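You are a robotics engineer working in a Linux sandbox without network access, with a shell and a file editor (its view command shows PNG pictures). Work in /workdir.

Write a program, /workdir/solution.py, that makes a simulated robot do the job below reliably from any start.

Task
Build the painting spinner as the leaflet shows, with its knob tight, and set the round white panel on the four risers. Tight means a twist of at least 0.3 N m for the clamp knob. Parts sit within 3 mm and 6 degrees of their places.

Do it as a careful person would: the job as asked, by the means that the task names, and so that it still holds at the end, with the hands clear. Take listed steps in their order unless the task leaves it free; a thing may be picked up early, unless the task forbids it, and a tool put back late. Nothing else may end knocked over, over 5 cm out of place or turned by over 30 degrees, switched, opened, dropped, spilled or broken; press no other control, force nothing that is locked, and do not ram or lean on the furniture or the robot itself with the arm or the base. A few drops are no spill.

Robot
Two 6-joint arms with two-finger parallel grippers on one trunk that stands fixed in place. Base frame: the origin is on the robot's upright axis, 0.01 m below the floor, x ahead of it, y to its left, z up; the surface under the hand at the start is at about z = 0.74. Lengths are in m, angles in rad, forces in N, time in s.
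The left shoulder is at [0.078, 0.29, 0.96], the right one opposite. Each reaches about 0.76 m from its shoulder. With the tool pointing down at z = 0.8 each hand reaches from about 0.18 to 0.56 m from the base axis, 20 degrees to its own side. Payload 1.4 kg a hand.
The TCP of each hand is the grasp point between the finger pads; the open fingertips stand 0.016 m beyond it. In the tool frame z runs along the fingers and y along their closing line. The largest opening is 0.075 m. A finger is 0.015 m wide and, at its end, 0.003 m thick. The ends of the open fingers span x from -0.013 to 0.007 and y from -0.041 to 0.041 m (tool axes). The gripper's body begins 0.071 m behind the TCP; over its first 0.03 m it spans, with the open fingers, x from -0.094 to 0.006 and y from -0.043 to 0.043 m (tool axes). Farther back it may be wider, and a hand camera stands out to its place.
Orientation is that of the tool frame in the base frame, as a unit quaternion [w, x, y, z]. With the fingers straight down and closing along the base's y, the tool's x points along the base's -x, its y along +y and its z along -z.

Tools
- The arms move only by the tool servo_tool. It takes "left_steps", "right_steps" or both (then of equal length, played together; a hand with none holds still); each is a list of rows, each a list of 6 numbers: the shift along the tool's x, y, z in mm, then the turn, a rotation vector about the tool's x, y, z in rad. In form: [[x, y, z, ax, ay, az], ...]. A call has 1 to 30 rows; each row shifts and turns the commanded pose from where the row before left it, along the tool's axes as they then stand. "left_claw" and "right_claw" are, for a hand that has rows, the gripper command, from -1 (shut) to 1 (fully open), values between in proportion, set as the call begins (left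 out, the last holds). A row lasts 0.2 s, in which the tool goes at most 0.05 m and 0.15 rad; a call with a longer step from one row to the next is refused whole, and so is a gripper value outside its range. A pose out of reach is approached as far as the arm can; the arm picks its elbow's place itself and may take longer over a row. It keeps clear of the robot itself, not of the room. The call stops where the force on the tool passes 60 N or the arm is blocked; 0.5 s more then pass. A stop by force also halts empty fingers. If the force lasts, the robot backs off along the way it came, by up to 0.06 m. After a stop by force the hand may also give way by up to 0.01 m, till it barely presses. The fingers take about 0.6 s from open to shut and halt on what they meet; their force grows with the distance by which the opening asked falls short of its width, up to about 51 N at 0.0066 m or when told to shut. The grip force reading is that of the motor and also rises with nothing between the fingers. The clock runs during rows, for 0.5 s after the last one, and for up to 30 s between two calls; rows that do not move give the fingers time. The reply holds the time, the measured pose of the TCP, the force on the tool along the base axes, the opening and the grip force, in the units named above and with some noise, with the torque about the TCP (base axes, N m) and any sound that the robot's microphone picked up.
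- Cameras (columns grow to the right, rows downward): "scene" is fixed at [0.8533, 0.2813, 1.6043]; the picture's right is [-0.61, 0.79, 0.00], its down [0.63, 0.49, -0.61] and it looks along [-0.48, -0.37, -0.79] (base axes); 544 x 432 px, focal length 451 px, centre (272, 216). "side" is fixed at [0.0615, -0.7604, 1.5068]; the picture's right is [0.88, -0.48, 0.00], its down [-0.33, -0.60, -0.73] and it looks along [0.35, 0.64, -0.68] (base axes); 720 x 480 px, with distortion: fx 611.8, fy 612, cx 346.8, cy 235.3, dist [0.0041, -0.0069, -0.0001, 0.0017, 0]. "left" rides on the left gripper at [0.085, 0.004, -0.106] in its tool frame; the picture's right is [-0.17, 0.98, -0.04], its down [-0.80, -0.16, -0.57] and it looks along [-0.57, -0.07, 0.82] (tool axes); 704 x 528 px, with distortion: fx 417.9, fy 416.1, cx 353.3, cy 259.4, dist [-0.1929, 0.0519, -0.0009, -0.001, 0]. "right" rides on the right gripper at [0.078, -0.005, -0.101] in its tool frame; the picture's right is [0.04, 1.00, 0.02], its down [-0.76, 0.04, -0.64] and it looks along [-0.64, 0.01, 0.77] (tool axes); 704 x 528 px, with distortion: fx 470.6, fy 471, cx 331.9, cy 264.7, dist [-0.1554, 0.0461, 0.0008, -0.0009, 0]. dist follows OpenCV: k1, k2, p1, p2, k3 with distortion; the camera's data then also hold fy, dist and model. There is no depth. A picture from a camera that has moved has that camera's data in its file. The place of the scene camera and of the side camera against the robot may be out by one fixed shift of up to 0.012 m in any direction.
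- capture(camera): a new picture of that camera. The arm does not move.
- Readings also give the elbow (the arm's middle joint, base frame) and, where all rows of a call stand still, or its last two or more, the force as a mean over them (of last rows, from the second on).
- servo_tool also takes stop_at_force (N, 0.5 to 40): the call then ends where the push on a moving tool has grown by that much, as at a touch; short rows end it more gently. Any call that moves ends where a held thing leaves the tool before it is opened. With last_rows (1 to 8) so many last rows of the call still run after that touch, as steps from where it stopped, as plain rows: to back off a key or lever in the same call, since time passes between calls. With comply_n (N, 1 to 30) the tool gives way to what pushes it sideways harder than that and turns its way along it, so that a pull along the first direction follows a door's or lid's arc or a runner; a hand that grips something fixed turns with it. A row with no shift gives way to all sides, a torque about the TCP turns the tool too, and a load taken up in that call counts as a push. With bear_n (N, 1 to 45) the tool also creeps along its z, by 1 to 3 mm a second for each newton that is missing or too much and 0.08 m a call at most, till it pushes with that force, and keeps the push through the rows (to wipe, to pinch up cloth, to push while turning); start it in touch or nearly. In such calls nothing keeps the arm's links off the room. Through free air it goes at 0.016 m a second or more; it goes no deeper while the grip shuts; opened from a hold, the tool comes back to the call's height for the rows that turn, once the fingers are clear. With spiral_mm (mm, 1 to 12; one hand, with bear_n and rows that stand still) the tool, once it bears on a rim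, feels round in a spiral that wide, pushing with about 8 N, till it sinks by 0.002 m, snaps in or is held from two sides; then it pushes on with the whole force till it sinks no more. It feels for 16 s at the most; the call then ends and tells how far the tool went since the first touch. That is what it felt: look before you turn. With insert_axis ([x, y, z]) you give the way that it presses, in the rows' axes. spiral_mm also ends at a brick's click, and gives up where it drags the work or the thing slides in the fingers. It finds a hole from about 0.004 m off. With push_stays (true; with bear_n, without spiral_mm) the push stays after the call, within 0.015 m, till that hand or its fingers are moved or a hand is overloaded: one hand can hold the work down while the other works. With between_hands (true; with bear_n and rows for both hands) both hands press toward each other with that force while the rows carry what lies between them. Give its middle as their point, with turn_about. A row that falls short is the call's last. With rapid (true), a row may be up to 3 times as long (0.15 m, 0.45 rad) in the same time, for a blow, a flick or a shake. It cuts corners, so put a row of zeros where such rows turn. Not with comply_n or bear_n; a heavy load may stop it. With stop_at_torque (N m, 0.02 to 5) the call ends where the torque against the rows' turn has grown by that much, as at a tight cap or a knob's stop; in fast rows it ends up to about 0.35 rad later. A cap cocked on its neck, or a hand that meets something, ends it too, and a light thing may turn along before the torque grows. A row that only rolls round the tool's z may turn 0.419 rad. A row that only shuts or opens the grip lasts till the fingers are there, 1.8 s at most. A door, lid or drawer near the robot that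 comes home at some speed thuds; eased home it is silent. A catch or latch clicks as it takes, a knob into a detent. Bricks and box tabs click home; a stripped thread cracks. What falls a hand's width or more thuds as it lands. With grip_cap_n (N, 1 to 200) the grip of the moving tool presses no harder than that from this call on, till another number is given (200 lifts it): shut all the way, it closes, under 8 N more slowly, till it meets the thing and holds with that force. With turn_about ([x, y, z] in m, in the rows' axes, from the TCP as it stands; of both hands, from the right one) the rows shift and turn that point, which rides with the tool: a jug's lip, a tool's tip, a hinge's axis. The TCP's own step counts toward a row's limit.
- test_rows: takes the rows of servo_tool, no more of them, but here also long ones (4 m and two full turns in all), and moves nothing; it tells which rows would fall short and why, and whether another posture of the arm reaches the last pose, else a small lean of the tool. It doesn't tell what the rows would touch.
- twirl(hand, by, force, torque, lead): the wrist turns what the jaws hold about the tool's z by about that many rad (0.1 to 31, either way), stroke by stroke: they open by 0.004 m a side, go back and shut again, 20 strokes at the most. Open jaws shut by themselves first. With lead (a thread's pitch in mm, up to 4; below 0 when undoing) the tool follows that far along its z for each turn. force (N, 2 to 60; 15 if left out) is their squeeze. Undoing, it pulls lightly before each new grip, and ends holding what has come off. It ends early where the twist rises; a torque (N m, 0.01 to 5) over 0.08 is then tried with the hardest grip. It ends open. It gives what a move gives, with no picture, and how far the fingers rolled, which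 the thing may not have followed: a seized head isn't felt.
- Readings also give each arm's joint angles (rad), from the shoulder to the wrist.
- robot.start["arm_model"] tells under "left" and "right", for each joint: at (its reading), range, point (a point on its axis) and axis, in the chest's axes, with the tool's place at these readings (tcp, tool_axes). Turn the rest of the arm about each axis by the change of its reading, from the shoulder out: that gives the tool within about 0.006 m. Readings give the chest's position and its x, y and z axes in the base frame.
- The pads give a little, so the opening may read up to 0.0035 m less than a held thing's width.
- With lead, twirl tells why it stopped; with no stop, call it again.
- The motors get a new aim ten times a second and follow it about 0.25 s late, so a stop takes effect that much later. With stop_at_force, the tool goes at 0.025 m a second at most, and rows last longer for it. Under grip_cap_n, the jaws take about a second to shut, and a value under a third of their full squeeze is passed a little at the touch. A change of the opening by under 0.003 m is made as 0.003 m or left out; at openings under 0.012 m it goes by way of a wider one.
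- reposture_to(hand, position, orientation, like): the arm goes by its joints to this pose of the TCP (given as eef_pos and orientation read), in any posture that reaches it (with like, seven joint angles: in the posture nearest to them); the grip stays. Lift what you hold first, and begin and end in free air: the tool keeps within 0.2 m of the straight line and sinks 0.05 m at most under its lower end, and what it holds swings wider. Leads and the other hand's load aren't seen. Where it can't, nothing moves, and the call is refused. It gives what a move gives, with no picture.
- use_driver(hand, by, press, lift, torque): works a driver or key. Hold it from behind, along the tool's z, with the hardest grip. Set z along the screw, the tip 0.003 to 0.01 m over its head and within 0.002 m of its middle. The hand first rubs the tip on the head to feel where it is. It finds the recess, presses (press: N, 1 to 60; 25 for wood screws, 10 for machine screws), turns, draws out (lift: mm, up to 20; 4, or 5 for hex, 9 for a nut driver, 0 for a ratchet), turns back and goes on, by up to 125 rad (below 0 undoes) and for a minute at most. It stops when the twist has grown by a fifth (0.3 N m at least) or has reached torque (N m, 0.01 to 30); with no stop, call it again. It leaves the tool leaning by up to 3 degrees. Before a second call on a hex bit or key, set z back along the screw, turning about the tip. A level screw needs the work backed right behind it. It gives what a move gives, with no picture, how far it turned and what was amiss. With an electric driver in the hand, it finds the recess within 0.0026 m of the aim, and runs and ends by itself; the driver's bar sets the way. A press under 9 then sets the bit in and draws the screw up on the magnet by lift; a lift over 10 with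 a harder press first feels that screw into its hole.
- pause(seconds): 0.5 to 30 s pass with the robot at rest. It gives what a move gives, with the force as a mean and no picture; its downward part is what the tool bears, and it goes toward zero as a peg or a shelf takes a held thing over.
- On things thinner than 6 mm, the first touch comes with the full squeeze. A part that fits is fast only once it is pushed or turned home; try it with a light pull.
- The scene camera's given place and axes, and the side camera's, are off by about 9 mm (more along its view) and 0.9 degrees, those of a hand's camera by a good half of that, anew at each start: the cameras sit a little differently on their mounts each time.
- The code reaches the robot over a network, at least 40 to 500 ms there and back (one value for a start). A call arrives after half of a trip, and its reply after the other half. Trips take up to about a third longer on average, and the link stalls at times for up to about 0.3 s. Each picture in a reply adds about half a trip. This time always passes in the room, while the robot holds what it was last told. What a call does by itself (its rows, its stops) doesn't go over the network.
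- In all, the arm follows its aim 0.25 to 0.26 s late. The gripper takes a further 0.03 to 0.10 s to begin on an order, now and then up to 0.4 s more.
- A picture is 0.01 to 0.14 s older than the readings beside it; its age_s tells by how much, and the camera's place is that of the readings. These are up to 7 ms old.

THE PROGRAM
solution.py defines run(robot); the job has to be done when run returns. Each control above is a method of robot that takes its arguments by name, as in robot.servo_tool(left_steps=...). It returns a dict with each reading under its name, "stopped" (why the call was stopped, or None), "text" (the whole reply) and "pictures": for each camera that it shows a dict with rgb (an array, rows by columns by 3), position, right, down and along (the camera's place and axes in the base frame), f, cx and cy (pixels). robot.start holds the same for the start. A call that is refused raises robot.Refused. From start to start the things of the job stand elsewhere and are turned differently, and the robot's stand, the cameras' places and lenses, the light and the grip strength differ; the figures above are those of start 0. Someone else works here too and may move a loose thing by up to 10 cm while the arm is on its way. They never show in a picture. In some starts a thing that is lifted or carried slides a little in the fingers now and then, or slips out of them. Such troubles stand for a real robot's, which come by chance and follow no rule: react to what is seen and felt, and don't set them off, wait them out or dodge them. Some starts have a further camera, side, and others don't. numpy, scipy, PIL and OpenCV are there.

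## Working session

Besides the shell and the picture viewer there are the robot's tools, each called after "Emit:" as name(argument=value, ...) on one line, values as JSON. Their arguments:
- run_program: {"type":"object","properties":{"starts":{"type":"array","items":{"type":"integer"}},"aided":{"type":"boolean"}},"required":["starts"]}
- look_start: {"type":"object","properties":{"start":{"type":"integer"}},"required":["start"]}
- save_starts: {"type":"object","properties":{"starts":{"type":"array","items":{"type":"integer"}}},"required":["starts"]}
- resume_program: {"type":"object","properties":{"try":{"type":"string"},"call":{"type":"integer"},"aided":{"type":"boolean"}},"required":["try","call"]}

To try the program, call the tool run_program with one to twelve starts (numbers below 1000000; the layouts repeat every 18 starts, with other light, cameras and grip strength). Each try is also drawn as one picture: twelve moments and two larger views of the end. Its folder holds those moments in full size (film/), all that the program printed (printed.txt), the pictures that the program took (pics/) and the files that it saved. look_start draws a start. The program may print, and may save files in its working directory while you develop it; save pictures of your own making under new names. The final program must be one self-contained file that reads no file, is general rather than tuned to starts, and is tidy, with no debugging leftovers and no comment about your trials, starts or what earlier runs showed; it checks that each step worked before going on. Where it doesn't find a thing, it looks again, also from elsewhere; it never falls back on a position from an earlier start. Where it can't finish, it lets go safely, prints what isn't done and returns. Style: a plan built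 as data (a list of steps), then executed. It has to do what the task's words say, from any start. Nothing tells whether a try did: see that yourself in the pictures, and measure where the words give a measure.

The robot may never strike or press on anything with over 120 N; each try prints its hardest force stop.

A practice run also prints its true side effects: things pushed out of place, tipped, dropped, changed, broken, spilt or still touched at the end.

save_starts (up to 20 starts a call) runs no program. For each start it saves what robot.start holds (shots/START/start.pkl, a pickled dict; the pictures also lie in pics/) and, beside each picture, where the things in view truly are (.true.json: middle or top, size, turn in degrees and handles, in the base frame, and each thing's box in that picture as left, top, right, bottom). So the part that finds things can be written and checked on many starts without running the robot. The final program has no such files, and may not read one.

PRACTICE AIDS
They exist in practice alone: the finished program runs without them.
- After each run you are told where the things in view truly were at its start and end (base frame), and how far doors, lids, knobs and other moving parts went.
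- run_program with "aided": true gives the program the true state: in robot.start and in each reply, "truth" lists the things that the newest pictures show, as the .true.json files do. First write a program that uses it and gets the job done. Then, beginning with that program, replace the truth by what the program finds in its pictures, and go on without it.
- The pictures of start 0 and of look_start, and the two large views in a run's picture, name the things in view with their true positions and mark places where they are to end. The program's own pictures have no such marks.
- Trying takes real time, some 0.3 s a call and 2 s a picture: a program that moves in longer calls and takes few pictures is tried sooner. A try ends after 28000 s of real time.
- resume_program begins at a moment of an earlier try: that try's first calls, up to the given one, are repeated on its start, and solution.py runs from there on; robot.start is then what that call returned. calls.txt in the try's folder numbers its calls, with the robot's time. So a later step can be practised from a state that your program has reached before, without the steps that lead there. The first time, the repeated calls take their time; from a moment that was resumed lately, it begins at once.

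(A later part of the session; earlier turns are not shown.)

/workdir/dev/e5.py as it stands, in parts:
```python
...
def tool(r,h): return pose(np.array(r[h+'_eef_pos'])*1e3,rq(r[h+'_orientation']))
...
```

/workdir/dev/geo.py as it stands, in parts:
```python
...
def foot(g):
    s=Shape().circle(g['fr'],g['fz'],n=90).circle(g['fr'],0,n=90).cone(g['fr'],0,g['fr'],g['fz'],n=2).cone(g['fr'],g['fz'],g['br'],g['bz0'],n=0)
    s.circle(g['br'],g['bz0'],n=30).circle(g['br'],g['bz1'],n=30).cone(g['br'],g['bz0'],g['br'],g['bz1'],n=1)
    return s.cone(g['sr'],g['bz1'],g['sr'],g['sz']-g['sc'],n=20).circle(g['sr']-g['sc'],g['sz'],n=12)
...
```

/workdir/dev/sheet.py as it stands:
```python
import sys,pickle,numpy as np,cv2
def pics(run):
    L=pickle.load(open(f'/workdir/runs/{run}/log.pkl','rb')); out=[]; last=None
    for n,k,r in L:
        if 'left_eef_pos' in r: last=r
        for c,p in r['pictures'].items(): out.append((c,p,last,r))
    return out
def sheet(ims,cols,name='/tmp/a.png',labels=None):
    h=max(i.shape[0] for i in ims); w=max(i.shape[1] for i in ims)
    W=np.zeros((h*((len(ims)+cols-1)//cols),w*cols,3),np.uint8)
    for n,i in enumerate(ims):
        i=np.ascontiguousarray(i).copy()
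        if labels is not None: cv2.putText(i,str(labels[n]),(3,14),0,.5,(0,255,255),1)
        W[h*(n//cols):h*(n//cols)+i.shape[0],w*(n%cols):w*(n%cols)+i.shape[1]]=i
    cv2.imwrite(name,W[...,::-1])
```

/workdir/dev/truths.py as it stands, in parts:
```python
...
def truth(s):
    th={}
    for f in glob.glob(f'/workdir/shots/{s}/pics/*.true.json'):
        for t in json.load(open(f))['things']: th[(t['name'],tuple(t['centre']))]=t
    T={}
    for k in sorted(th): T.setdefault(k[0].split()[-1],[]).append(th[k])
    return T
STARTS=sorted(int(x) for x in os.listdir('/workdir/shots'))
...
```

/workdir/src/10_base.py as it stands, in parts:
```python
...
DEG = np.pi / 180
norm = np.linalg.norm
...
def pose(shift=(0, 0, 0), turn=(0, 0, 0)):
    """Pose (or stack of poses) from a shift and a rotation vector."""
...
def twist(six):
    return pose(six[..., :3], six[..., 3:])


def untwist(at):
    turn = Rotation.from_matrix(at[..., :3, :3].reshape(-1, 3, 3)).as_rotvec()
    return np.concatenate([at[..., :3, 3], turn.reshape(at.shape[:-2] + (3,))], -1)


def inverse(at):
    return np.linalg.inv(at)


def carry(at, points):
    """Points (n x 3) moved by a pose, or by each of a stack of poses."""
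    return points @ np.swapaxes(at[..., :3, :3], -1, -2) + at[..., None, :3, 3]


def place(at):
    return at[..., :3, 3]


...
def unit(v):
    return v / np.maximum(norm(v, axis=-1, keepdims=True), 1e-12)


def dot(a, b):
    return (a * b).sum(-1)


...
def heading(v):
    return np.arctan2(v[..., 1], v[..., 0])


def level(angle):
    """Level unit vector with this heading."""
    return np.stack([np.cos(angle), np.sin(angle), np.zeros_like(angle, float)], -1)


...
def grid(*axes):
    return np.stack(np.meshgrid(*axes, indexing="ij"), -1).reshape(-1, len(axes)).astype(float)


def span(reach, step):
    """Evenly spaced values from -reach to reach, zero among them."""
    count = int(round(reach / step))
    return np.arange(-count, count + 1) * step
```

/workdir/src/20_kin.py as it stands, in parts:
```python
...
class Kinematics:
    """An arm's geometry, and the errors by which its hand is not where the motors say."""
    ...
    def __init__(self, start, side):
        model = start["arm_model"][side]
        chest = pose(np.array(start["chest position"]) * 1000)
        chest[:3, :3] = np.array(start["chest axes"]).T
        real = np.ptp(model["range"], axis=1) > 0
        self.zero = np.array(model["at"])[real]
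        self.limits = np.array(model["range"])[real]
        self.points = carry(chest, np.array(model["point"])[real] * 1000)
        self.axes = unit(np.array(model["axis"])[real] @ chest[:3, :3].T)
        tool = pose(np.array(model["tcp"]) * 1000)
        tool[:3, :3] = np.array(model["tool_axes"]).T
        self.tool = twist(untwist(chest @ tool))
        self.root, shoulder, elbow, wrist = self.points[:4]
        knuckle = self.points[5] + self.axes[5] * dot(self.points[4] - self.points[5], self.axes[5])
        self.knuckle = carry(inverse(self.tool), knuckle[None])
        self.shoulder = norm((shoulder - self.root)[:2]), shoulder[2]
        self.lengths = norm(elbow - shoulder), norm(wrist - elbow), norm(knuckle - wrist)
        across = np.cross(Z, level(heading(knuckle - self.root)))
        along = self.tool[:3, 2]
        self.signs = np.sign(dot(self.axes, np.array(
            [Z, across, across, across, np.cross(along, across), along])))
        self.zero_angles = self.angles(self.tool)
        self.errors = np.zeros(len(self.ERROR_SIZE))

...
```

```bash
cd /workdir; cat > src/30_shapes.py <<'E'

# ---------------------------------------------------------------- shapes

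class Shape:
    """A rigid thing: convex solids, and the edges by which a camera knows it."""

    def __init__(self, spacing=2.5):
        self.spacing = spacing
        self.points, self.runs = np.zeros((0, 3)), np.zeros((0, 3))
        self.rounds = np.zeros((0, 5))  # point on an upright axis, radius, slope of the wall
        self.solids = []

    def edge(self, points, runs):
        self.points = np.vstack([self.points, points])
        self.runs = np.vstack([self.runs, np.broadcast_to(runs, points.shape)])
        return self

    def steps(self, length):
        count = max(1, round(length / self.spacing))
        return (np.arange(count)[:, None] + .5) / count

    def line(self, a, b):
        a, b = np.array(a, float), np.array(b, float)
        return self.edge(a + self.steps(norm(b - a)) * (b - a), unit(b - a))

    def circle(self, radius, z, x=0):
        out = level(2 * np.pi * self.steps(max(2 * np.pi * radius, 14 * self.spacing))[:, 0])
        return self.edge(out * radius + [x, 0, z], np.cross(Z, out))

    def solid(self, corners):
        self.solids.append(np.array(corners, float))
        return self

    def cone(self, r0, z0, r1, z1, middle=(0, 0), outlined=True):
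        if outlined:
            low, high = np.array([*middle, z0, r0]), np.array([*middle, z1, r1])
            rows = low + self.steps(z1 - z0) * (high - low)
            self.rounds = np.vstack([self.rounds, np.c_[rows, np.full(len(rows), (r1 - r0) / (z1 - z0))]])
        out = level(np.arange(20) * np.pi / 10)
        return self.solid(np.vstack([out * r0 + [*middle, z0], out * r1 + [*middle, z1]]))

    def drum(self, radius, z0, z1):
        return self.cone(radius, z0, radius, z1).circle(radius, z0).circle(radius, z1)

    def box(self, low, high, outlined=True):
        corners = grid(*zip(low, high))
        for i, bit in product(range(8), (1, 2, 4)):
            if outlined and not i & bit:
                self.line(corners[i], corners[i | bit])
        return self.solid(corners)

    def finished(self, scale=1., lower=0.):
        """This shape lowered and scaled, with its faces and surface points worked out."""
        self.points = (self.points - lower * Z) * scale
        self.rounds = (self.rounds - [0, 0, lower, 0, 0]) * [scale, scale, scale, scale, 1]
        self.solids = [(corners - lower * Z) * scale for corners in self.solids]
        self.corners = np.vstack(self.solids)
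        self.skin = np.vstack([self.corners, self.points])
        self.size = norm(self.corners, axis=1).max()
        self.faces = [np.unique(ConvexHull(c).equations.round(4), axis=0) for c in self.solids]
        return self

    def hides(self, points, eye, margin=-.2):
        """Which points the solids, grown by the margin, hide from the eye."""
        hidden = np.zeros(len(points), bool)
        for faces in self.faces:
            here = points @ faces[:, :3].T + faces[:, 3] - margin
            there = faces[:, :3] @ eye + faces[:, 3] - margin
            cut = here / (here - there + 1e-9)
            hidden |= (np.where(here > there, cut, 0).max(1).clip(0)
                       < np.where(here < there, cut, 1).min(1).clip(None, 1))
        return hidden

    def distance(self, points):
        """A lower bound on each point's distance from the solids, negative inside."""
        return np.min([(points @ f[:, :3].T + f[:, 3]).max(-1) for f in self.faces], axis=0)

    def outline(self, eye):
        """Points on the edges that the eye sees, and the edges' directions there."""
        middle, radius, slope = self.rounds[:, :3], self.rounds[:, 3], self.rounds[:, 4]
        sight = eye - middle
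        half = np.arccos(np.clip((radius + slope * sight[:, 2]) / norm(sight[:, :2], axis=1), -1, 1))
        points, runs = [self.points], [self.runs]
        for sign in (-1, 1):
            out = level(heading(sight) + sign * half)
            points.append(middle + radius[:, None] * out)
            runs.append(unit(Z + slope[:, None] * out))
        points, runs = np.vstack(points), np.vstack(runs)
        seen = ~self.hides(points, eye) & (np.abs(dot(runs, unit(eye - points))) < .97)
        return points[seen], runs[seen]


# The kit at full size; the board's frame is on its top, in the middle of the foot.
BOARD_LOW, BOARD_HIGH = np.array([-180, -430, -16]), np.array([160, 430, 0])
FOOT_RADIUS, BOSS_TOP, SPINDLE_TOP = 75, 23, 88
HUB_PLATE, HUB_HEIGHT = 36, 62
ARM_HOLES, ARM_HEIGHT = (78, 106, 134), 14
RISER_PEG, RISER_SHOULDER, RISER_HEIGHT = 11, 37, 51
RACK_HOLES = np.array([[-37 + 55 * i, -144.6, 4] for i in (-1.5, -.5, .5, 1.5)])
WASHER_PEG = np.array([-39.5, 280, 14])


def board_shape(scale):
    shape = Shape(9).box(BOARD_LOW, BOARD_HIGH, outlined=False)
    top = grid(*zip(BOARD_LOW[:2], BOARD_HIGH[:2]), [0])[[0, 1, 3, 2]]
    for a, b in zip(top, np.roll(top, 1, 0)):
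        shape.line(a, b)
    shape.box(RACK_HOLES[0] + [-22, -13, -4], RACK_HOLES[-1] + [22, 13, 11])
    shape.cone(9, 0, 9, WASHER_PEG[2], WASHER_PEG[:2], outlined=False)
    shape.spacing = 3.5
    shape.drum(FOOT_RADIUS, 0, 10).cone(FOOT_RADIUS, 10, 20, 17.3, outlined=False).drum(20, 17.3, BOSS_TOP)
    return shape.cone(5.9, BOSS_TOP, 5.9, SPINDLE_TOP - 1.6).circle(4.3, SPINDLE_TOP).finished(scale)


def ring_shape(radius, height, *marks):
    shape = Shape(1.8).drum(radius, 0, height)
    for mark, z in product(marks, (0, height)):
        shape.circle(mark, z)
    return shape


def hub_shape():
    shape = Shape().cone(17, 0, 17, 30).circle(17, 0).box((-26, -26, 30), (26, 26, HUB_PLATE))
    for x, y in product((-19.4, 19.4), repeat=2):
        shape.box((x - 6.6, y - 6.6, HUB_PLATE), (x + 6.6, y + 6.6, 41.5))
        shape.box((x - 5, y - 5, 41.5), (x + 5, y + 5, 45), outlined=False)
        for a, b in ((X, Y), (-X, Y), (Y, X), (-Y, X)):
            shape.line([x, y, 45] + 5 * (a - b), [x, y, 45] + 5 * (a + b))
    shape.spacing = 1.5
    return shape.cone(3.9, HUB_PLATE, 3.9, HUB_HEIGHT).circle(3, HUB_HEIGHT)


def arm_shape():
    """An arm with its notch up."""
    shape = Shape(4).box((12.5, -12, 0), (150, 12, ARM_HEIGHT)).box((-150, -12, 0), (-12.5, 12, ARM_HEIGHT))
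    shape.box((-13, -12, 0), (13, 12, ARM_HEIGHT / 2)).circle(4.3, 0).circle(4.3, ARM_HEIGHT / 2)
    for x, sign, z in product(ARM_HOLES, (-1, 1), (0, ARM_HEIGHT)):
        shape.circle(4.3, z, sign * x)
    return shape


def knob_shape():
    shape = Shape(1.8).drum(16, 0, 15).cone(16, 15, 15, 17, outlined=False)
    return shape.circle(15, 17).circle(4.5, 0)


def riser_shape():
    shape = Shape(2).drum(13, RISER_PEG, RISER_SHOULDER).cone(3.5, 0, 4, RISER_PEG, outlined=False)
    return shape.cone(5, RISER_SHOULDER, 5, 43).cone(5, 43, 2, RISER_HEIGHT)


# A finger in the tool's axes, its pad at y = 0, and the edges of it that its camera sees.
FINGER = np.array([[-44, 0, -39], [-8.2, 0, 14.6], [4.8, 0, 15.9], [6.1, 2.5, 15.5],
                   [8.8, 5.75, -15.2], [11.35, 15.4, -44.9], [12.3, 0, -59.5]])
FINGER_EDGES = ((0, 1), (1, 2), (2, 3), (3, 4), (4, 5), (2, 6))
FINGER_SECTIONS = ((-7.5, 6, 2.6, 15.8), (-28.2, 8.8, 5.8, -15.2), (-62, 13, 22.2, -66))
PAD = np.array([-1, 0, 9.5])  # the middle of the pads' ends
FULL_OPENING = 75


def hand_shape(opening, lens):
    """The gripper at this opening, with its camera at that place."""
    shape = Shape()
    for sign in (-1, 1):
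        def spread(points):
            return (points + opening / 2 * Y) * [1, sign, 1]
        for a, b in FINGER_EDGES:
            shape.line(*spread(FINGER[[a, b]]))
        sections = [spread(grid((x0, x1), (0, thick), [z])) for x0, x1, thick, z in FINGER_SECTIONS]
        shape.solid(np.vstack(sections[:2])).solid(np.vstack(sections[1:]))
    half = max(46, opening / 2 + 23)
    shape.box((-102, -half, -100), (18, half, -65), outlined=False)
    shape.cone(35, -200, 35, -100, (-44, 0), outlined=False)
    shape.box((-20, lens[1] - 9, lens[2] - 16), lens + [0, 9, 4], outlined=False)
    ball = unit(grid(*[(-1, 0, 1)] * 3))
    return shape.solid(lens + [5, 0, -6] + 21 * ball).finished()

E
cat > src/40_vision.py <<'E'

# ---------------------------------------------------------------- vision

def sample(image, pixels):
    """The image's values between its pixels."""
    flat = pixels.reshape(-1, 2).astype(np.float32)
    rows = np.resize(flat, (len(flat) // 1024 + 1, 1024, 2))
    values = cv2.remap(image, rows, None, cv2.INTER_LINEAR)
    return values.reshape(-1, *image.shape[2:])[:len(flat)].reshape(pixels.shape[:-1] + image.shape[2:])


def blur(image, sigma):
    return cv2.GaussianBlur(image, (0, 0), sigma)


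def ramp(values, zero, one):
    return np.clip((values - zero) / (one - zero), 0, 1)


class View:
    """A picture, and the pose of the camera that took it."""

    def __init__(self, picture):
        self.focal = np.array([picture["f"], picture.get("fy", picture["f"])])
        self.centre = np.array([picture["cx"], picture["cy"]])
        self.dist = np.array(picture.get("dist", np.zeros(5)), float)
        at = pose(np.array(picture["position"]) * 1000)
        at[:3, :3] = np.array([picture["right"], picture["down"], picture["along"]]).T
        self.at = twist(untwist(at))
        self.image = blur(np.asarray(picture["rgb"], np.float32), .7)
        self.clear = np.zeros(self.image.shape[:2], np.float32)
        self.clear[4:-4, 4:-4] = 1
        self.hues = self.image / (self.image.sum(2, keepdims=True) + 12)
        across, down = (cv2.Sobel(self.image, -1, *order) / 8 for order in ((1, 0), (0, 1)))
        a, b, c = dot(across, across), dot(across, down), dot(down, down)
        self.grain = float(np.sqrt(8 * np.percentile(a + c, 30) + 4))
        crest = cv2.dilate(a + c, np.ones((3, 3))) + self.grain ** 2
        self.slants = np.dstack([a - c, 2 * b]) / crest[..., None]

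    def pixels(self, points):
        """Where points in the camera's frame show."""
        flat = np.clip(points[..., :2] / np.maximum(points[..., 2:], 1), -1.6, 1.6)
        square = dot(flat, flat)[..., None]
        k1, k2, p1, p2 = self.dist[:4]
        bent = (flat * (1 + square * (k1 + k2 * square)) + (square + 2 * flat ** 2) * [p2, p1]
                + 2 * flat[..., :1] * flat[..., 1:] * [p1, p2])
        return bent * self.focal + self.centre

    def project(self, points):
        return self.pixels(carry(inverse(self.at), points))

    def shows(self, pixels):
        return sample(self.clear, pixels) > .99

    def mask(self, shape, at):
        """Leave out the part of the picture that this shape covers."""
        covered = np.zeros(self.clear.shape, np.uint8)
        shares = np.linspace(0, 1, 7)[:, None, None, None]
        for corners in shape.solids:
            points = (corners + shares * (corners[:, None] - corners)).reshape(-1, 3)
            points = carry(inverse(self.at) @ at, points)
            points = points[points[:, 2] > 25]
            if len(points) > 2:
                cv2.fillConvexPoly(covered, cv2.convexHull(self.pixels(points).round().astype(np.int32)), 1)
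        self.clear[cv2.dilate(covered, np.ones((7, 7))) > 0] = 0

    def outline(self, shape, at, others=()):
        """The shape's edge points in sight, their pixels and the edges' normals there."""
        eye = place(self.at)[None]
        points, runs = shape.outline(carry(inverse(at), eye)[0])
        world = carry(at, points)
        pixels = self.project(world)
        seen = self.shows(pixels)
        for other, where in others:
            sight = unit(world - eye)
            near = seen & (norm(np.cross(sight, place(where) - eye), axis=1) < other.size + 2)
            if near.any():
                back = inverse(where)
                seen[near] = ~other.hides(carry(back, world[near] - 3 * sight[near]), carry(back, eye)[0], .5)
        runs = unit(self.project(carry(at, points[seen] + .1 * runs[seen])) - pixels[seen])
        return points[seen], pixels[seen], runs[:, ::-1] * [1, -1]

    def edges(self, pixels, normals, reach):
        """The nearest edge along each normal, and how distinct it is (0 to 1)."""
        offsets = span(reach + 1, .5)
        line = pixels[:, None] + offsets[:, None] * normals[:, None]
        aside = normals[:, None, ::-1] * [1, -1]
        colours = sum(sample(self.image, line + step * aside) for step in (-1, 0, 1)) / 3
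        change, offsets = norm(colours[:, 2:] - colours[:, :-2], axis=2), offsets[2:-2]
        before, here, after = change[:, :-2], change[:, 1:-1], change[:, 2:]
        distinct = here ** 2 / (here ** 2 + self.grain ** 2)
        merit = (here > before) * (here >= after) * here / (here + 2 * self.grain) * np.exp(-(offsets / reach) ** 2)
        best = np.arange(len(pixels)), merit.argmax(1)
        offset = offsets[best[1]] + .25 * (before - after)[best] / np.minimum((before - 2 * here + after)[best], -1e-6)
        found = merit[best] > 0
        return pixels + np.where(found, offset, 0)[:, None] * normals, found * distinct[best]

    def agreement(self, pixels, normals, slants=None):
        """How well the picture's edges run as these do, from -1 to 1."""
        doubled = np.c_[normals[:, 0] ** 2 - normals[:, 1] ** 2, 2 * normals[:, 0] * normals[:, 1]]
        return np.einsum("...ij,ij->...i", sample(self.slants if slants is None else slants, pixels), doubled)


def leeway(shifts, turns, frame=np.eye(4)):
    """How far a pose may be off along and about (degrees) a frame's axes."""
    return np.kron(np.eye(2), frame[:3, :3]) * np.r_[np.ones(3) * shifts, np.ones(3) * turns * DEG]


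def nudged(at, six):
    """A pose shifted, and turned about its own origin, in the world's axes."""
    return pose(place(at) + six[..., :3], six[..., 3:]) @ pose(-place(at)) @ at


def gap(goal, at):
    """The nudge that takes a pose to a goal."""
    return np.concatenate([place(goal) - place(at), untwist(goal @ inverse(at))[..., 3:]], -1)


@dataclass
class Fit:
    at: np.ndarray
    score: float  # mean agreement of the edges in sight
    count: int  # number of edge points in sight
    certainty: np.ndarray  # information on a nudge of the pose


def fit(views, shape, at, freedom, reaches=(3, 2, 1.5, 1.5), others=(), expected=None):
    """Pull a shape's edges onto the pictures' edges, within some freedom of the expected pose."""
    expected = at if expected is None else expected
    prior = np.linalg.inv(freedom @ freedom.T + 1e-10 * np.eye(6))
    small = np.array([.01] * 3 + [1e-4] * 3)
    for reach in reaches:
        matches = []
        for view in views:
            points, pixels, normals = view.outline(shape, at, others)
            matches.append((view, points, normals, *view.edges(pixels, normals, reach)))
        for _ in range(3):
            trials = nudged(at, np.vstack([np.zeros(6), np.diag(small)]))
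            certainty, pull = np.zeros((6, 6)), prior @ gap(expected, at)
            for view, points, normals, found, distinct in matches:
                misses = dot(view.project(carry(trials, points)) - found, normals)
                slopes = (misses[1:] - misses[0]) / small[:, None]
                weighted = slopes * distinct / (1 + (misses[0] * 2.5 / reach) ** 2) ** 2
                certainty += weighted @ slopes.T
                pull -= weighted @ misses[0]
            at = nudged(at, np.linalg.solve(certainty + prior, pull))
    marks = np.concatenate([view.agreement(*view.outline(shape, at, others)[1:]) for view in views])
    return Fit(at, float(marks.sum() / (len(marks) + 5)), len(marks), certainty)


def scan(views, shape, poses, shifts, others=()):
    """Each pose under the shift that suits the pictures best, the best first."""
    softened = [blur(view.slants, 1.3) for view in views]
    results = []
    for at in poses:
        total, count = np.zeros(len(shifts)), 20
        for view, slants in zip(views, softened):
            _, pixels, normals = view.outline(shape, at, others)
            moves = view.project(place(at) + shifts) - view.project(place(at)[None])
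            total += view.agreement(pixels[::2] + moves[:, None], normals[::2], slants).sum(1)
            count += len(pixels) / 2
        results.append((total.max() / count, pose(shifts[total.argmax()]) @ at))
    return [at for _, at in sorted(results, key=lambda result: -result[0])]


def blueness(view):
    return view.hues[..., 2] - view.hues[..., 0]


def spot_foot(views, height):
    """The likeliest place of the blue foot, and how much it stands out."""
    spots = grid(np.arange(250, 750, 8), np.arange(-450, 350, 8), [height])
    ring = level(np.arange(12) * np.pi / 6)
    merit = np.zeros(len(spots))
    for view in views:
        inner, outer = (view.project(spots[:, None] + radius * ring) for radius in (40, 105))
        blue = blueness(view)
        step = sample(blue, inner) - np.percentile(sample(blue, outer), 75, axis=1)[:, None]
        merit += (np.clip(step / .15, -1, 1) * view.shows(inner)).mean(1).clip(0)
    return spots[merit.argmax()], merit.max()


def spot_board(view, at, scale, freedom):
    """The board's rough pose by its colours: bluer than the table, and less blue than its foot."""
    share = np.linspace(0, 1, 30)[:, None]
    top = grid(*zip(BOARD_LOW[:2], BOARD_HIGH[:2]), [0])[[0, 1, 3, 2]]
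    sides = list(zip(top, np.roll(top, -1, 0)))
    ring = level(np.arange(50) * np.pi / 25)
    rim = scale * np.vstack([a + share * (b - a) for a, b in sides] + [FOOT_RADIUS * ring + 6 * Z])
    out = np.vstack([np.cross(Z, unit(b - a)) + 0 * share for a, b in sides] + [ring])
    blue, random = blur(blueness(view), 1.5), np.random.default_rng(0)
    mean, spread = np.zeros(6), np.eye(6)
    for apart in np.geomspace(30, 3, 12):
        draws = random.multivariate_normal(mean, spread, 500)
        poses = nudged(at, draws @ freedom.T)
        inner, outer = (view.project(carry(poses, rim + sign * apart * out)) for sign in (-1, 1))
        step = np.tanh((sample(blue, inner) - sample(blue, outer)) / .08)
        merit = (step * (view.shows(inner) & view.shows(outer))).sum(1) - .3 * dot(draws, draws)
        best = draws[np.argsort(-merit)[:50]]
        mean, spread = best.mean(0), .75 * np.cov(best.T) + .25 * spread
    return nudged(at, freedom @ mean)


def fit_fingers(views, openings, lens):
    """The camera's pose on its gripper, from the outline of the fingers."""
    shapes = [hand_shape(opening, place(lens)) for opening in openings]
    for shape in shapes:
        shape.faces = []
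    shifts = grid(span(12, 1), span(12, 1), span(20, 1)) @ lens[:3, :3].T
    merit = 0
    for view, shape in zip(views, shapes):
        view.at = lens
        points, _, normals = view.outline(shape, np.eye(4))
        dark = cv2.erode(view.image.max(2), np.ones((5, 5))) < 100
        slants = blur(view.slants * dark[..., None], 2)
        merit += view.agreement(view.project(points[::2] + shifts[:, None]), normals[::2], slants).sum(1)
    found = fit(views, shapes[0], pose(shifts[merit.argmax()]), leeway(5, .5), (5, 4, 3, 2, 2, 1.5))
    return inverse(found.at) @ lens, found.score

E
cat > dev/env.py <<'E'
import glob,pickle,os,sys,time
sys.path.insert(0,'/workdir/dev')
for _f in sorted(glob.glob('/workdir/src/[1-8]*.py')): exec(compile(open(_f).read(),_f,'exec'))
from truths import truth,STARTS
from sheet import sheet
np.set_printoptions(precision=2,suppress=True,linewidth=200)
def start(s): return pickle.load(open(f'/workdir/shots/{s}/start.pkl','rb'))
def toolpose(r,h):
    w,x,y,z=r[h+'_orientation']; return pose(np.array(r[h+'_eef_pos'])*1e3,Rotation.from_quat([x,y,z,w]).as_rotvec())
def show(v,items,z=1,mask=False):
    im=v.image*(.6+.4*v.clear[...,None]) +(1-v.clear[...,None])*[0,0,50] if mask else v.image
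    im=cv2.resize(im.clip(0,255).astype(np.uint8),None,fx=z,fy=z,interpolation=cv2.INTER_CUBIC)
    for it in items:
        for u in v.outline(it[0],it[1])[1]: cv2.circle(im,tuple(np.round(((u+.5)*z-.5)*16).astype(int)),11,it[2] if len(it)>2 else (0,255,0),-1,cv2.LINE_AA,4)
    return im
def zoom(v,items,p,mm=50,size=240):
    z=float(np.clip(size/(2*mm*v.focal[0]/norm(place(v.at)-p)),.5,6)); u=v.project(np.array(p)[None])[0]
    return cv2.getRectSubPix(show(v,items,z),(size,size),tuple(np.clip(u,0,[v.image.shape[1]-1,v.image.shape[0]-1])*z))[::-1,::-1]
E
cat > dev/t1.py <<'E'
from env import *
for s in STARTS:
    d=start(s); T=truth(s); V={c:View(p) for c,p in d['pictures'].items()}; o='%2d'%s; t0=time.time()
    for h in('left','right'):
        k=Kinematics(d,h); v=V[h]; l0=inverse(k.tool)@v.at; lens,sc=fit_fingers([v],[d[h+'_width']*1e3],l0); v.at=k.tool@lens; v.mask(hand_shape(74.9,place(lens)),k.tool)
        o+=' %s %.2f g%.1f'%(np.abs(untwist(inverse(l0)@lens)[:3]).max().round(),sc,v.grain)
    p,m=spot_foot(V.values(),755); r=np.array([t['centre'] for t in T['riser']])*1e3; sc=norm(r[-1]-r[0])/165; B=pose(r.mean(0),Z*heading(r[-1]-r[0]))@pose(-sc*(RACK_HOLES.mean(0)+25.5*Z))
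    o+=' foot %s %.1f'%((p-place(B))[:2].round(),m)
    for c in('scene','side','right'):
        v=V[c]; sh=board_shape(sc); b=spot_board(v,pose(p-10*Z),sc,leeway(20,[3,3,7])); f=fit([v],sh,b,leeway(20,5),(6,4,3,2,1.5)); e=gap(f.at,B)
        o+=' | %s %.2f %d %.0f %.1f'%(c,f.score,f.count,norm(e[:3]),norm(e[3:])/DEG)
    print(o,'%.1fs'%(time.time()-t0))
E
python3 dev/t1.py
```

```text
 0 8.0 0.65 g4.6 5.0 0.67 g3.0 foot [-22.  -4.] 3.9 | scene 0.61 671 28 1.5 | side 0.57 639 16 1.2 | right 0.64 451 17 3.5 1.4s
 1 12.0 0.65 g4.5 5.0 0.59 g4.9 foot [ 6. 13.] 3.4 | scene 0.59 665 29 1.7 | side 0.55 642 6 0.7 | right 0.59 444 10 1.6 1.2s
 2 6.0 0.65 g5.8 6.0 0.63 g5.6 foot [-27.   0.] 2.6 | scene 0.34 668 29 1.8 | side 0.59 671 21 1.1 | right 0.62 468 12 2.7 1.3s
 3 8.0 0.67 g4.1 10.0 0.74 g3.2 foot [-22.   4.] 3.2 | scene 0.60 666 10 1.7 | side 0.27 669 12 0.4 | right 0.67 446 7 2.2 1.4s
 4 1.0 0.72 g4.3 5.0 0.66 g4.9 foot [ -3. -30.] 3.1 | scene 0.59 629 16 0.5 | side 0.45 672 18 0.9 | right 0.61 428 23 3.2 1.2s
 5 7.0 0.61 g4.9 6.0 0.67 g2.9 foot [-22. -27.] 2.1 | scene 0.61 664 17 0.5 | side 0.23 666 14 1.1 | right 0.62 302 18 2.2 1.3s
 6 9.0 0.67 g4.0 3.0 0.66 g3.2 foot [  1. -17.] 3.9 | scene 0.61 665 29 1.0 | side 0.54 640 13 0.5 | right 0.63 499 12 3.8 1.3s
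 8 4.0 0.70 g3.8 6.0 0.62 g4.1 foot [-9. 12.] 3.9 | scene 0.57 666 21 1.6 | side 0.54 661 11 0.2 | right 0.67 467 13 2.2 1.3s
 9 9.0 0.63 g3.2 11.0 0.74 g3.1 foot [ 10. -30.] 3.0 | scene 0.62 666 28 0.5 | side 0.39 666 12 1.8 | right 0.64 440 23 2.6 1.2s
10 4.0 0.71 g4.7 7.0 0.66 g4.1 foot [-19.  22.] 3.6 | scene 0.61 659 17 0.8 | side 0.56 668 11 0.3 | right 0.50 421 17 5.0 1.3s
11 5.0 0.74 g3.6 5.0 0.68 g5.7 foot [-25. -10.] 3.8 | scene 0.48 669 13 0.7 | side 0.62 659 5 0.2 | right 0.65 482 3 1.0 1.3s
12 4.0 0.69 g4.3 8.0 0.73 g4.8 foot [-8. -1.] 3.4 | scene 0.60 667 9 0.2 | side 0.61 665 12 0.1 | right 0.67 389 24 3.3 1.2s
13 8.0 0.67 g4.2 2.0 0.65 g4.7 foot [ -2. -19.] 2.9 | scene 0.59 648 30 1.5 | side 0.30 667 20 0.7 | right 0.67 499 7 2.6 1.4s
14 3.0 0.70 g3.7 7.0 0.70 g3.2 foot [ -0. -29.] 2.8 | scene 0.64 668 14 1.1 | side 0.28 671 24 0.9 | right 0.64 433 37 4.6 1.3s
15 5.0 0.65 g5.9 5.0 0.66 g4.6 foot [17. -9.] 3.8 | scene 0.60 657 16 1.0 | side 0.57 627 10 0.5 | right 0.60 479 14 2.9 1.2s
16 2.0 0.67 g4.1 4.0 0.61 g4.4 foot [-17.  12.] 2.9 | scene 0.61 658 20 1.4 | side 0.54 645 9 1.1 | right 0.65 520 10 3.4 1.4s
17 5.0 0.60 g4.7 3.0 0.63 g5.8 foot [-17.   6.] 2.9 | scene 0.58 670 25 1.1 | side 0.39 669 15 0.2 | right 0.64 466 11 2.9 1.3s
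18 4.0 0.73 g3.7 6.0 0.61 g5.6 foot [-22.  -4.] 3.3 | scene 0.63 667 14 0.6 | side 0.51 671 17 0.4 | right 0.61 439 20 3.1 1.2s
19 2.0 0.68 g4.2 10.0 0.70 g3.3 foot [ 22. -19.] 3.3 | scene 0.55 666 27 0.9 | side 0.39 671 20 0.5 | right 0.66 474 9 1.5 1.4s
20 4.0 0.65 g5.4 7.0 0.67 g2.8 foot [-27.  -8.] 2.5 | scene 0.61 665 14 1.0 | side 0.55 648 18 0.6 | right 0.62 214 8 1.6 1.2s
21 14.0 0.61 g5.7 4.0 0.61 g3.7 foot [  2. -12.] 3.0 | scene 0.60 668 17 0.7 | side 0.29 663 7 0.6 | right 0.66 441 7 2.2 1.2s
22 8.0 0.72 g3.8 2.0 0.69 g3.5 foot [14. -6.] 2.9 | scene 0.62 661 16 0.7 | side 0.53 639 12 0.9 | right 0.63 477 14 3.0 1.4s
23 3.0 0.64 g3.7 3.0 0.60 g4.2 foot [-6. 21.] 3.5 | scene 0.58 667 25 0.3 | side 0.29 666 37 1.5 | right 0.70 436 6 1.8 1.2s
24 9.0 0.71 g4.1 4.0 0.64 g3.0 foot [  1. -17.] 3.9 | scene 0.58 666 6 0.9 | side 0.57 660 16 0.7 | right 0.65 535 11 3.4 1.3s
25 4.0 0.75 g3.3 1.0 0.66 g4.4 foot [ 14. -12.] 3.7 | scene 0.57 667 19 0.3 | side 0.35 653 11 2.4 | right 0.60 517 12 6.3 1.3s
26 11.0 0.72 g4.1 7.0 0.65 g5.7 foot [-17.  12.] 3.6 | scene 0.61 672 5 0.6 | side 0.56 646 10 0.7 | right 0.65 513 14 2.0 1.2s
27 7.0 0.72 g3.1 3.0 0.64 g3.4 foot [-14.  18.] 3.6 | scene 0.59 668 24 0.6 | side 0.39 664 6 0.5 | right 0.63 435 9 2.1 1.3s
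28 3.0 0.70 g4.4 5.0 0.59 g4.0 foot [28.  7.] 3.3 | scene 0.55 664 30 1.7 | side 0.49 650 6 0.6 | right 0.63 518 16 2.1 1.2s
29 6.0 0.70 g4.4 4.0 0.68 g4.7 foot [ 23. -10.] 3.0 | scene 0.61 665 11 0.8 | side 0.57 668 19 0.4 | right 0.64 511 5 0.9 1.2s
30 8.0 0.66 g3.8 7.0 0.68 g4.6 foot [-8. 15.] 2.6 | scene 0.53 640 25 0.5 | side 0.61 665 10 0.6 | right 0.74 305 24 3.3 1.3s
31 4.0 0.67 g4.8 5.0 0.68 g3.7 foot [-2. -3.] 4.0 | scene 0.59 667 18 0.9 | side 0.60 667 6 0.3 | right 0.66 471 7 2.8 1.2s
32 3.0 0.68 g5.8 5.0 0.74 g3.3 foot [ -8. -13.] 2.9 | scene 0.58 668 8 0.5 | side 0.26 673 24 0.6 | right 0.66 527 20 3.5 1.2s
33 12.0 0.70 g4.0 2.0 0.66 g4.8 foot [  9. -25.] 3.1 | scene 0.63 651 23 0.7 | side 0.29 670 32 0.8 | right 0.63 458 27 3.6 1.3s
34 4.0 0.64 g6.1 10.0 0.62 g4.9 foot [-9. -4.] 2.8 | scene 0.55 670 10 1.0 | side 0.63 672 13 0.6 | right 0.67 536 12 3.5 1.2s
35 7.0 0.74 g4.2 5.0 0.67 g4.3 foot [-9. -2.] 3.4 | scene 0.63 651 16 0.3 | side 0.53 666 21 0.6 | right 0.66 453 12 3.5 1.3s
44 8.0 0.69 g4.1 8.0 0.60 g4.6 foot [ 7. 12.] 3.6 | scene 0.62 669 11 0.5 | side 0.47 668 11 0.6 | right 0.64 464 10 1.7 1.3s
52 2.0 0.73 g3.3 8.0 0.71 g3.0 foot [-25. -12.] 3.7 | scene 0.55 665 14 0.6 | side 0.60 641 8 0.8 | right 0.63 470 27 3.5 1.2s
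```

```bash
cd /workdir; ls; ls src dev runs; cat src/10_base.py; cat src/20_kin.py
```

```text
dev
pics
runs
shots
solution.py
src
start0
tt.py
dev:
e1.py
e2.pkl
e2.py
e3.py
e4.py
e5.py
e6.py
e7.py
e8.py
env.py
geo.py
kin.py
lib0.py
lib1.py
reach.py
sheet.py
t1.py
truths.py

runs:
002_start0
003_start0
005_start0
005_start4
005_start9

src:
10_base.py
20_kin.py
30_shapes.py
40_vision.py
"""Builds the painting spinner with two arms, guided by the cameras on the hands.

Lengths are in mm and angles in rad; a pose is a 4 x 4 matrix in the base frame.
"""
from dataclasses import dataclass
from itertools import product

import cv2
import numpy as np
from scipy.spatial import ConvexHull
from scipy.spatial.transform import Rotation

X, Y, Z = np.eye(3)
DEG = np.pi / 180
norm = np.linalg.norm


class Trouble(Exception):
    """A step did not work out."""


# ---------------------------------------------------------------- poses

def pose(shift=(0, 0, 0), turn=(0, 0, 0)):
    """Pose (or stack of poses) from a shift and a rotation vector."""
    shift, turn = np.broadcast_arrays(np.asarray(shift, float), np.asarray(turn, float))
    out = np.zeros(shift.shape[:-1] + (4, 4))
    rotation = Rotation.from_rotvec(turn.reshape(-1, 3).copy()).as_matrix()
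    out[..., :3, :3] = rotation.reshape(turn.shape + (3,))
    out[..., :3, 3] = shift
    out[..., 3, 3] = 1
    return out


def twist(six):
    return pose(six[..., :3], six[..., 3:])


def untwist(at):
    turn = Rotation.from_matrix(at[..., :3, :3].reshape(-1, 3, 3)).as_rotvec()
    return np.concatenate([at[..., :3, 3], turn.reshape(at.shape[:-2] + (3,))], -1)


def inverse(at):
    return np.linalg.inv(at)


def carry(at, points):
    """Points (n x 3) moved by a pose, or by each of a stack of poses."""
    return points @ np.swapaxes(at[..., :3, :3], -1, -2) + at[..., None, :3, 3]


def place(at):
    return at[..., :3, 3]


def about(point, turn):
    """The pose that turns the world about a point."""
    return pose(point, turn) @ pose(-np.asarray(point))


def unit(v):
    return v / np.maximum(norm(v, axis=-1, keepdims=True), 1e-12)


def dot(a, b):
    return (a * b).sum(-1)


def wrap(angle, period=2 * np.pi):
    return (angle + period / 2) % period - period / 2


def heading(v):
    return np.arctan2(v[..., 1], v[..., 0])


def level(angle):
    """Level unit vector with this heading."""
    return np.stack([np.cos(angle), np.sin(angle), np.zeros_like(angle, float)], -1)


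def tilt(at):
    return np.arccos(np.clip(at[..., 2, 2], -1, 1))


def grid(*axes):
    return np.stack(np.meshgrid(*axes, indexing="ij"), -1).reshape(-1, len(axes)).astype(float)


def span(reach, step):
    """Evenly spaced values from -reach to reach, zero among them."""
    count = int(round(reach / step))
    return np.arange(-count, count + 1) * step


# ---------------------------------------------------------------- kinematics

class Kinematics:
    """An arm's geometry, and the errors by which its hand is not where the motors say."""

    # Expected size of the errors: joint zeros, joint sag, place of the arm, place of the hand.
    ERROR_SIZE = np.r_[np.array([1, 1.5, 1.5, 3, 2.5, 2]) * DEG,
                       np.array([.001, .1, .15, .6, .6, .3]) * DEG,
                       [8] * 3, [.4 * DEG] * 3, [1] * 3, [.4 * DEG] * 3]
    LINK_WEIGHTS = np.array([0, 14, 10, 8, 0, 10])

    def __init__(self, start, side):
        model = start["arm_model"][side]
        chest = pose(np.array(start["chest position"]) * 1000)
        chest[:3, :3] = np.array(start["chest axes"]).T
        real = np.ptp(model["range"], axis=1) > 0
        self.zero = np.array(model["at"])[real]
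        self.limits = np.array(model["range"])[real]
        self.points = carry(chest, np.array(model["point"])[real] * 1000)
        self.axes = unit(np.array(model["axis"])[real] @ chest[:3, :3].T)
        tool = pose(np.array(model["tcp"]) * 1000)
        tool[:3, :3] = np.array(model["tool_axes"]).T
        self.tool = twist(untwist(chest @ tool))
        self.root, shoulder, elbow, wrist = self.points[:4]
        knuckle = self.points[5] + self.axes[5] * dot(self.points[4] - self.points[5], self.axes[5])
        self.knuckle = carry(inverse(self.tool), knuckle[None])
        self.shoulder = norm((shoulder - self.root)[:2]), shoulder[2]
        self.lengths = norm(elbow - shoulder), norm(wrist - elbow), norm(knuckle - wrist)
        across = np.cross(Z, level(heading(knuckle - self.root)))
        along = self.tool[:3, 2]
        self.signs = np.sign(dot(self.axes, np.array(
            [Z, across, across, across, np.cross(along, across), along])))
        self.zero_angles = self.angles(self.tool)
        self.errors = np.zeros(len(self.ERROR_SIZE))

    def angles(self, at):
        """Heading, shoulder, elbow, wrist pitch, sideways lean and roll for a tool pose."""
        upper, fore, stub = self.lengths
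        knuckle = carry(at, self.knuckle)[..., 0, :]
        along = at[..., :3, 2]
        azimuth = heading(knuckle - self.root)
        out = level(azimuth)
        across = np.cross(Z, out)
        pitch = np.pi - np.arctan2(dot(along, out), -along[..., 2])
        far = dot(knuckle - self.root, out) - self.shoulder[0] - stub * np.sin(pitch)
        high = knuckle[..., 2] - self.shoulder[1] - stub * np.cos(pitch)
        cosine = (far ** 2 + high ** 2 - upper ** 2 - fore ** 2) / (2 * upper * fore)
        elbow = np.arccos(np.clip(cosine, -1, 1))
        shoulder = np.arctan2(far, high) - np.arctan2(fore * np.sin(elbow), upper + fore * np.cos(elbow))
        hinge = unit(np.cross(along, across))
        roll = np.arctan2(dot(at[..., :3, 1], hinge), -dot(at[..., :3, 0], hinge))
        lean = np.arcsin(np.clip(dot(along, across), -1, 1))
        return np.stack([azimuth, shoulder, elbow, pitch - shoulder - elbow, lean, roll], -1)

    def joints(self, at):
        return self.zero + self.signs * (self.angles(at) - self.zero_angles)

    def slack(self, q):
        """How far the joints are from their ends and the elbow from being straight."""
        bend = self.signs[2] * (q[..., 2] - self.zero[2]) + self.zero_angles[2]
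        ends = np.minimum(q - self.limits[:, 0], self.limits[:, 1] - q).min(-1)
        return np.minimum(ends, (bend - .2) / 2)

    def chain(self, q):
        """Tool pose, and each joint's point and axis."""
        total, points, axes = np.broadcast_to(np.eye(4), q.shape[:-1] + (4, 4)), [], []
        turns = about(self.points, self.axes * (q - self.zero)[..., None])
        for i in range(6):
            points.append(carry(total, self.points[i:i + 1])[..., 0, :])
            axes.append(total[..., :3, :3] @ self.axes[i])
            total = total @ turns[..., i, :, :]
        return total @ self.tool, np.stack(points, -2), np.stack(axes, -2)

    def forward(self, q):
        return self.chain(q)[0]

    def truly(self, read, errors=None):
        """Where the hand is when the motors read this pose."""
        errors = self.errors if errors is None else errors
        q = self.joints(read)
        tool, points, axes = self.chain(q)
        ends = np.concatenate([points[..., 1:, :], place(tool)[..., None, :]], -2)
        levers = ((points + ends) / 2)[..., None, :, :] - points[..., :, None, :]
        loads = np.triu(np.ones((6, 6))) * self.LINK_WEIGHTS / 1000
        torques = dot(np.cross((levers * loads[..., None]).sum(-2), -Z), axes)
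        bent = self.forward(q + errors[..., :6] + errors[..., 6:12] * torques)
        return (pose(self.root) @ twist(errors[..., 12:18]) @ pose(-self.root)
                @ bent @ inverse(tool) @ read @ twist(errors[..., 18:]))

    def reading_for(self, true):
        """What the motors have to read for the hand to be at this pose."""
        read = true
        for _ in range(3):
            read = read @ inverse(self.truly(read)) @ true
        return read
```

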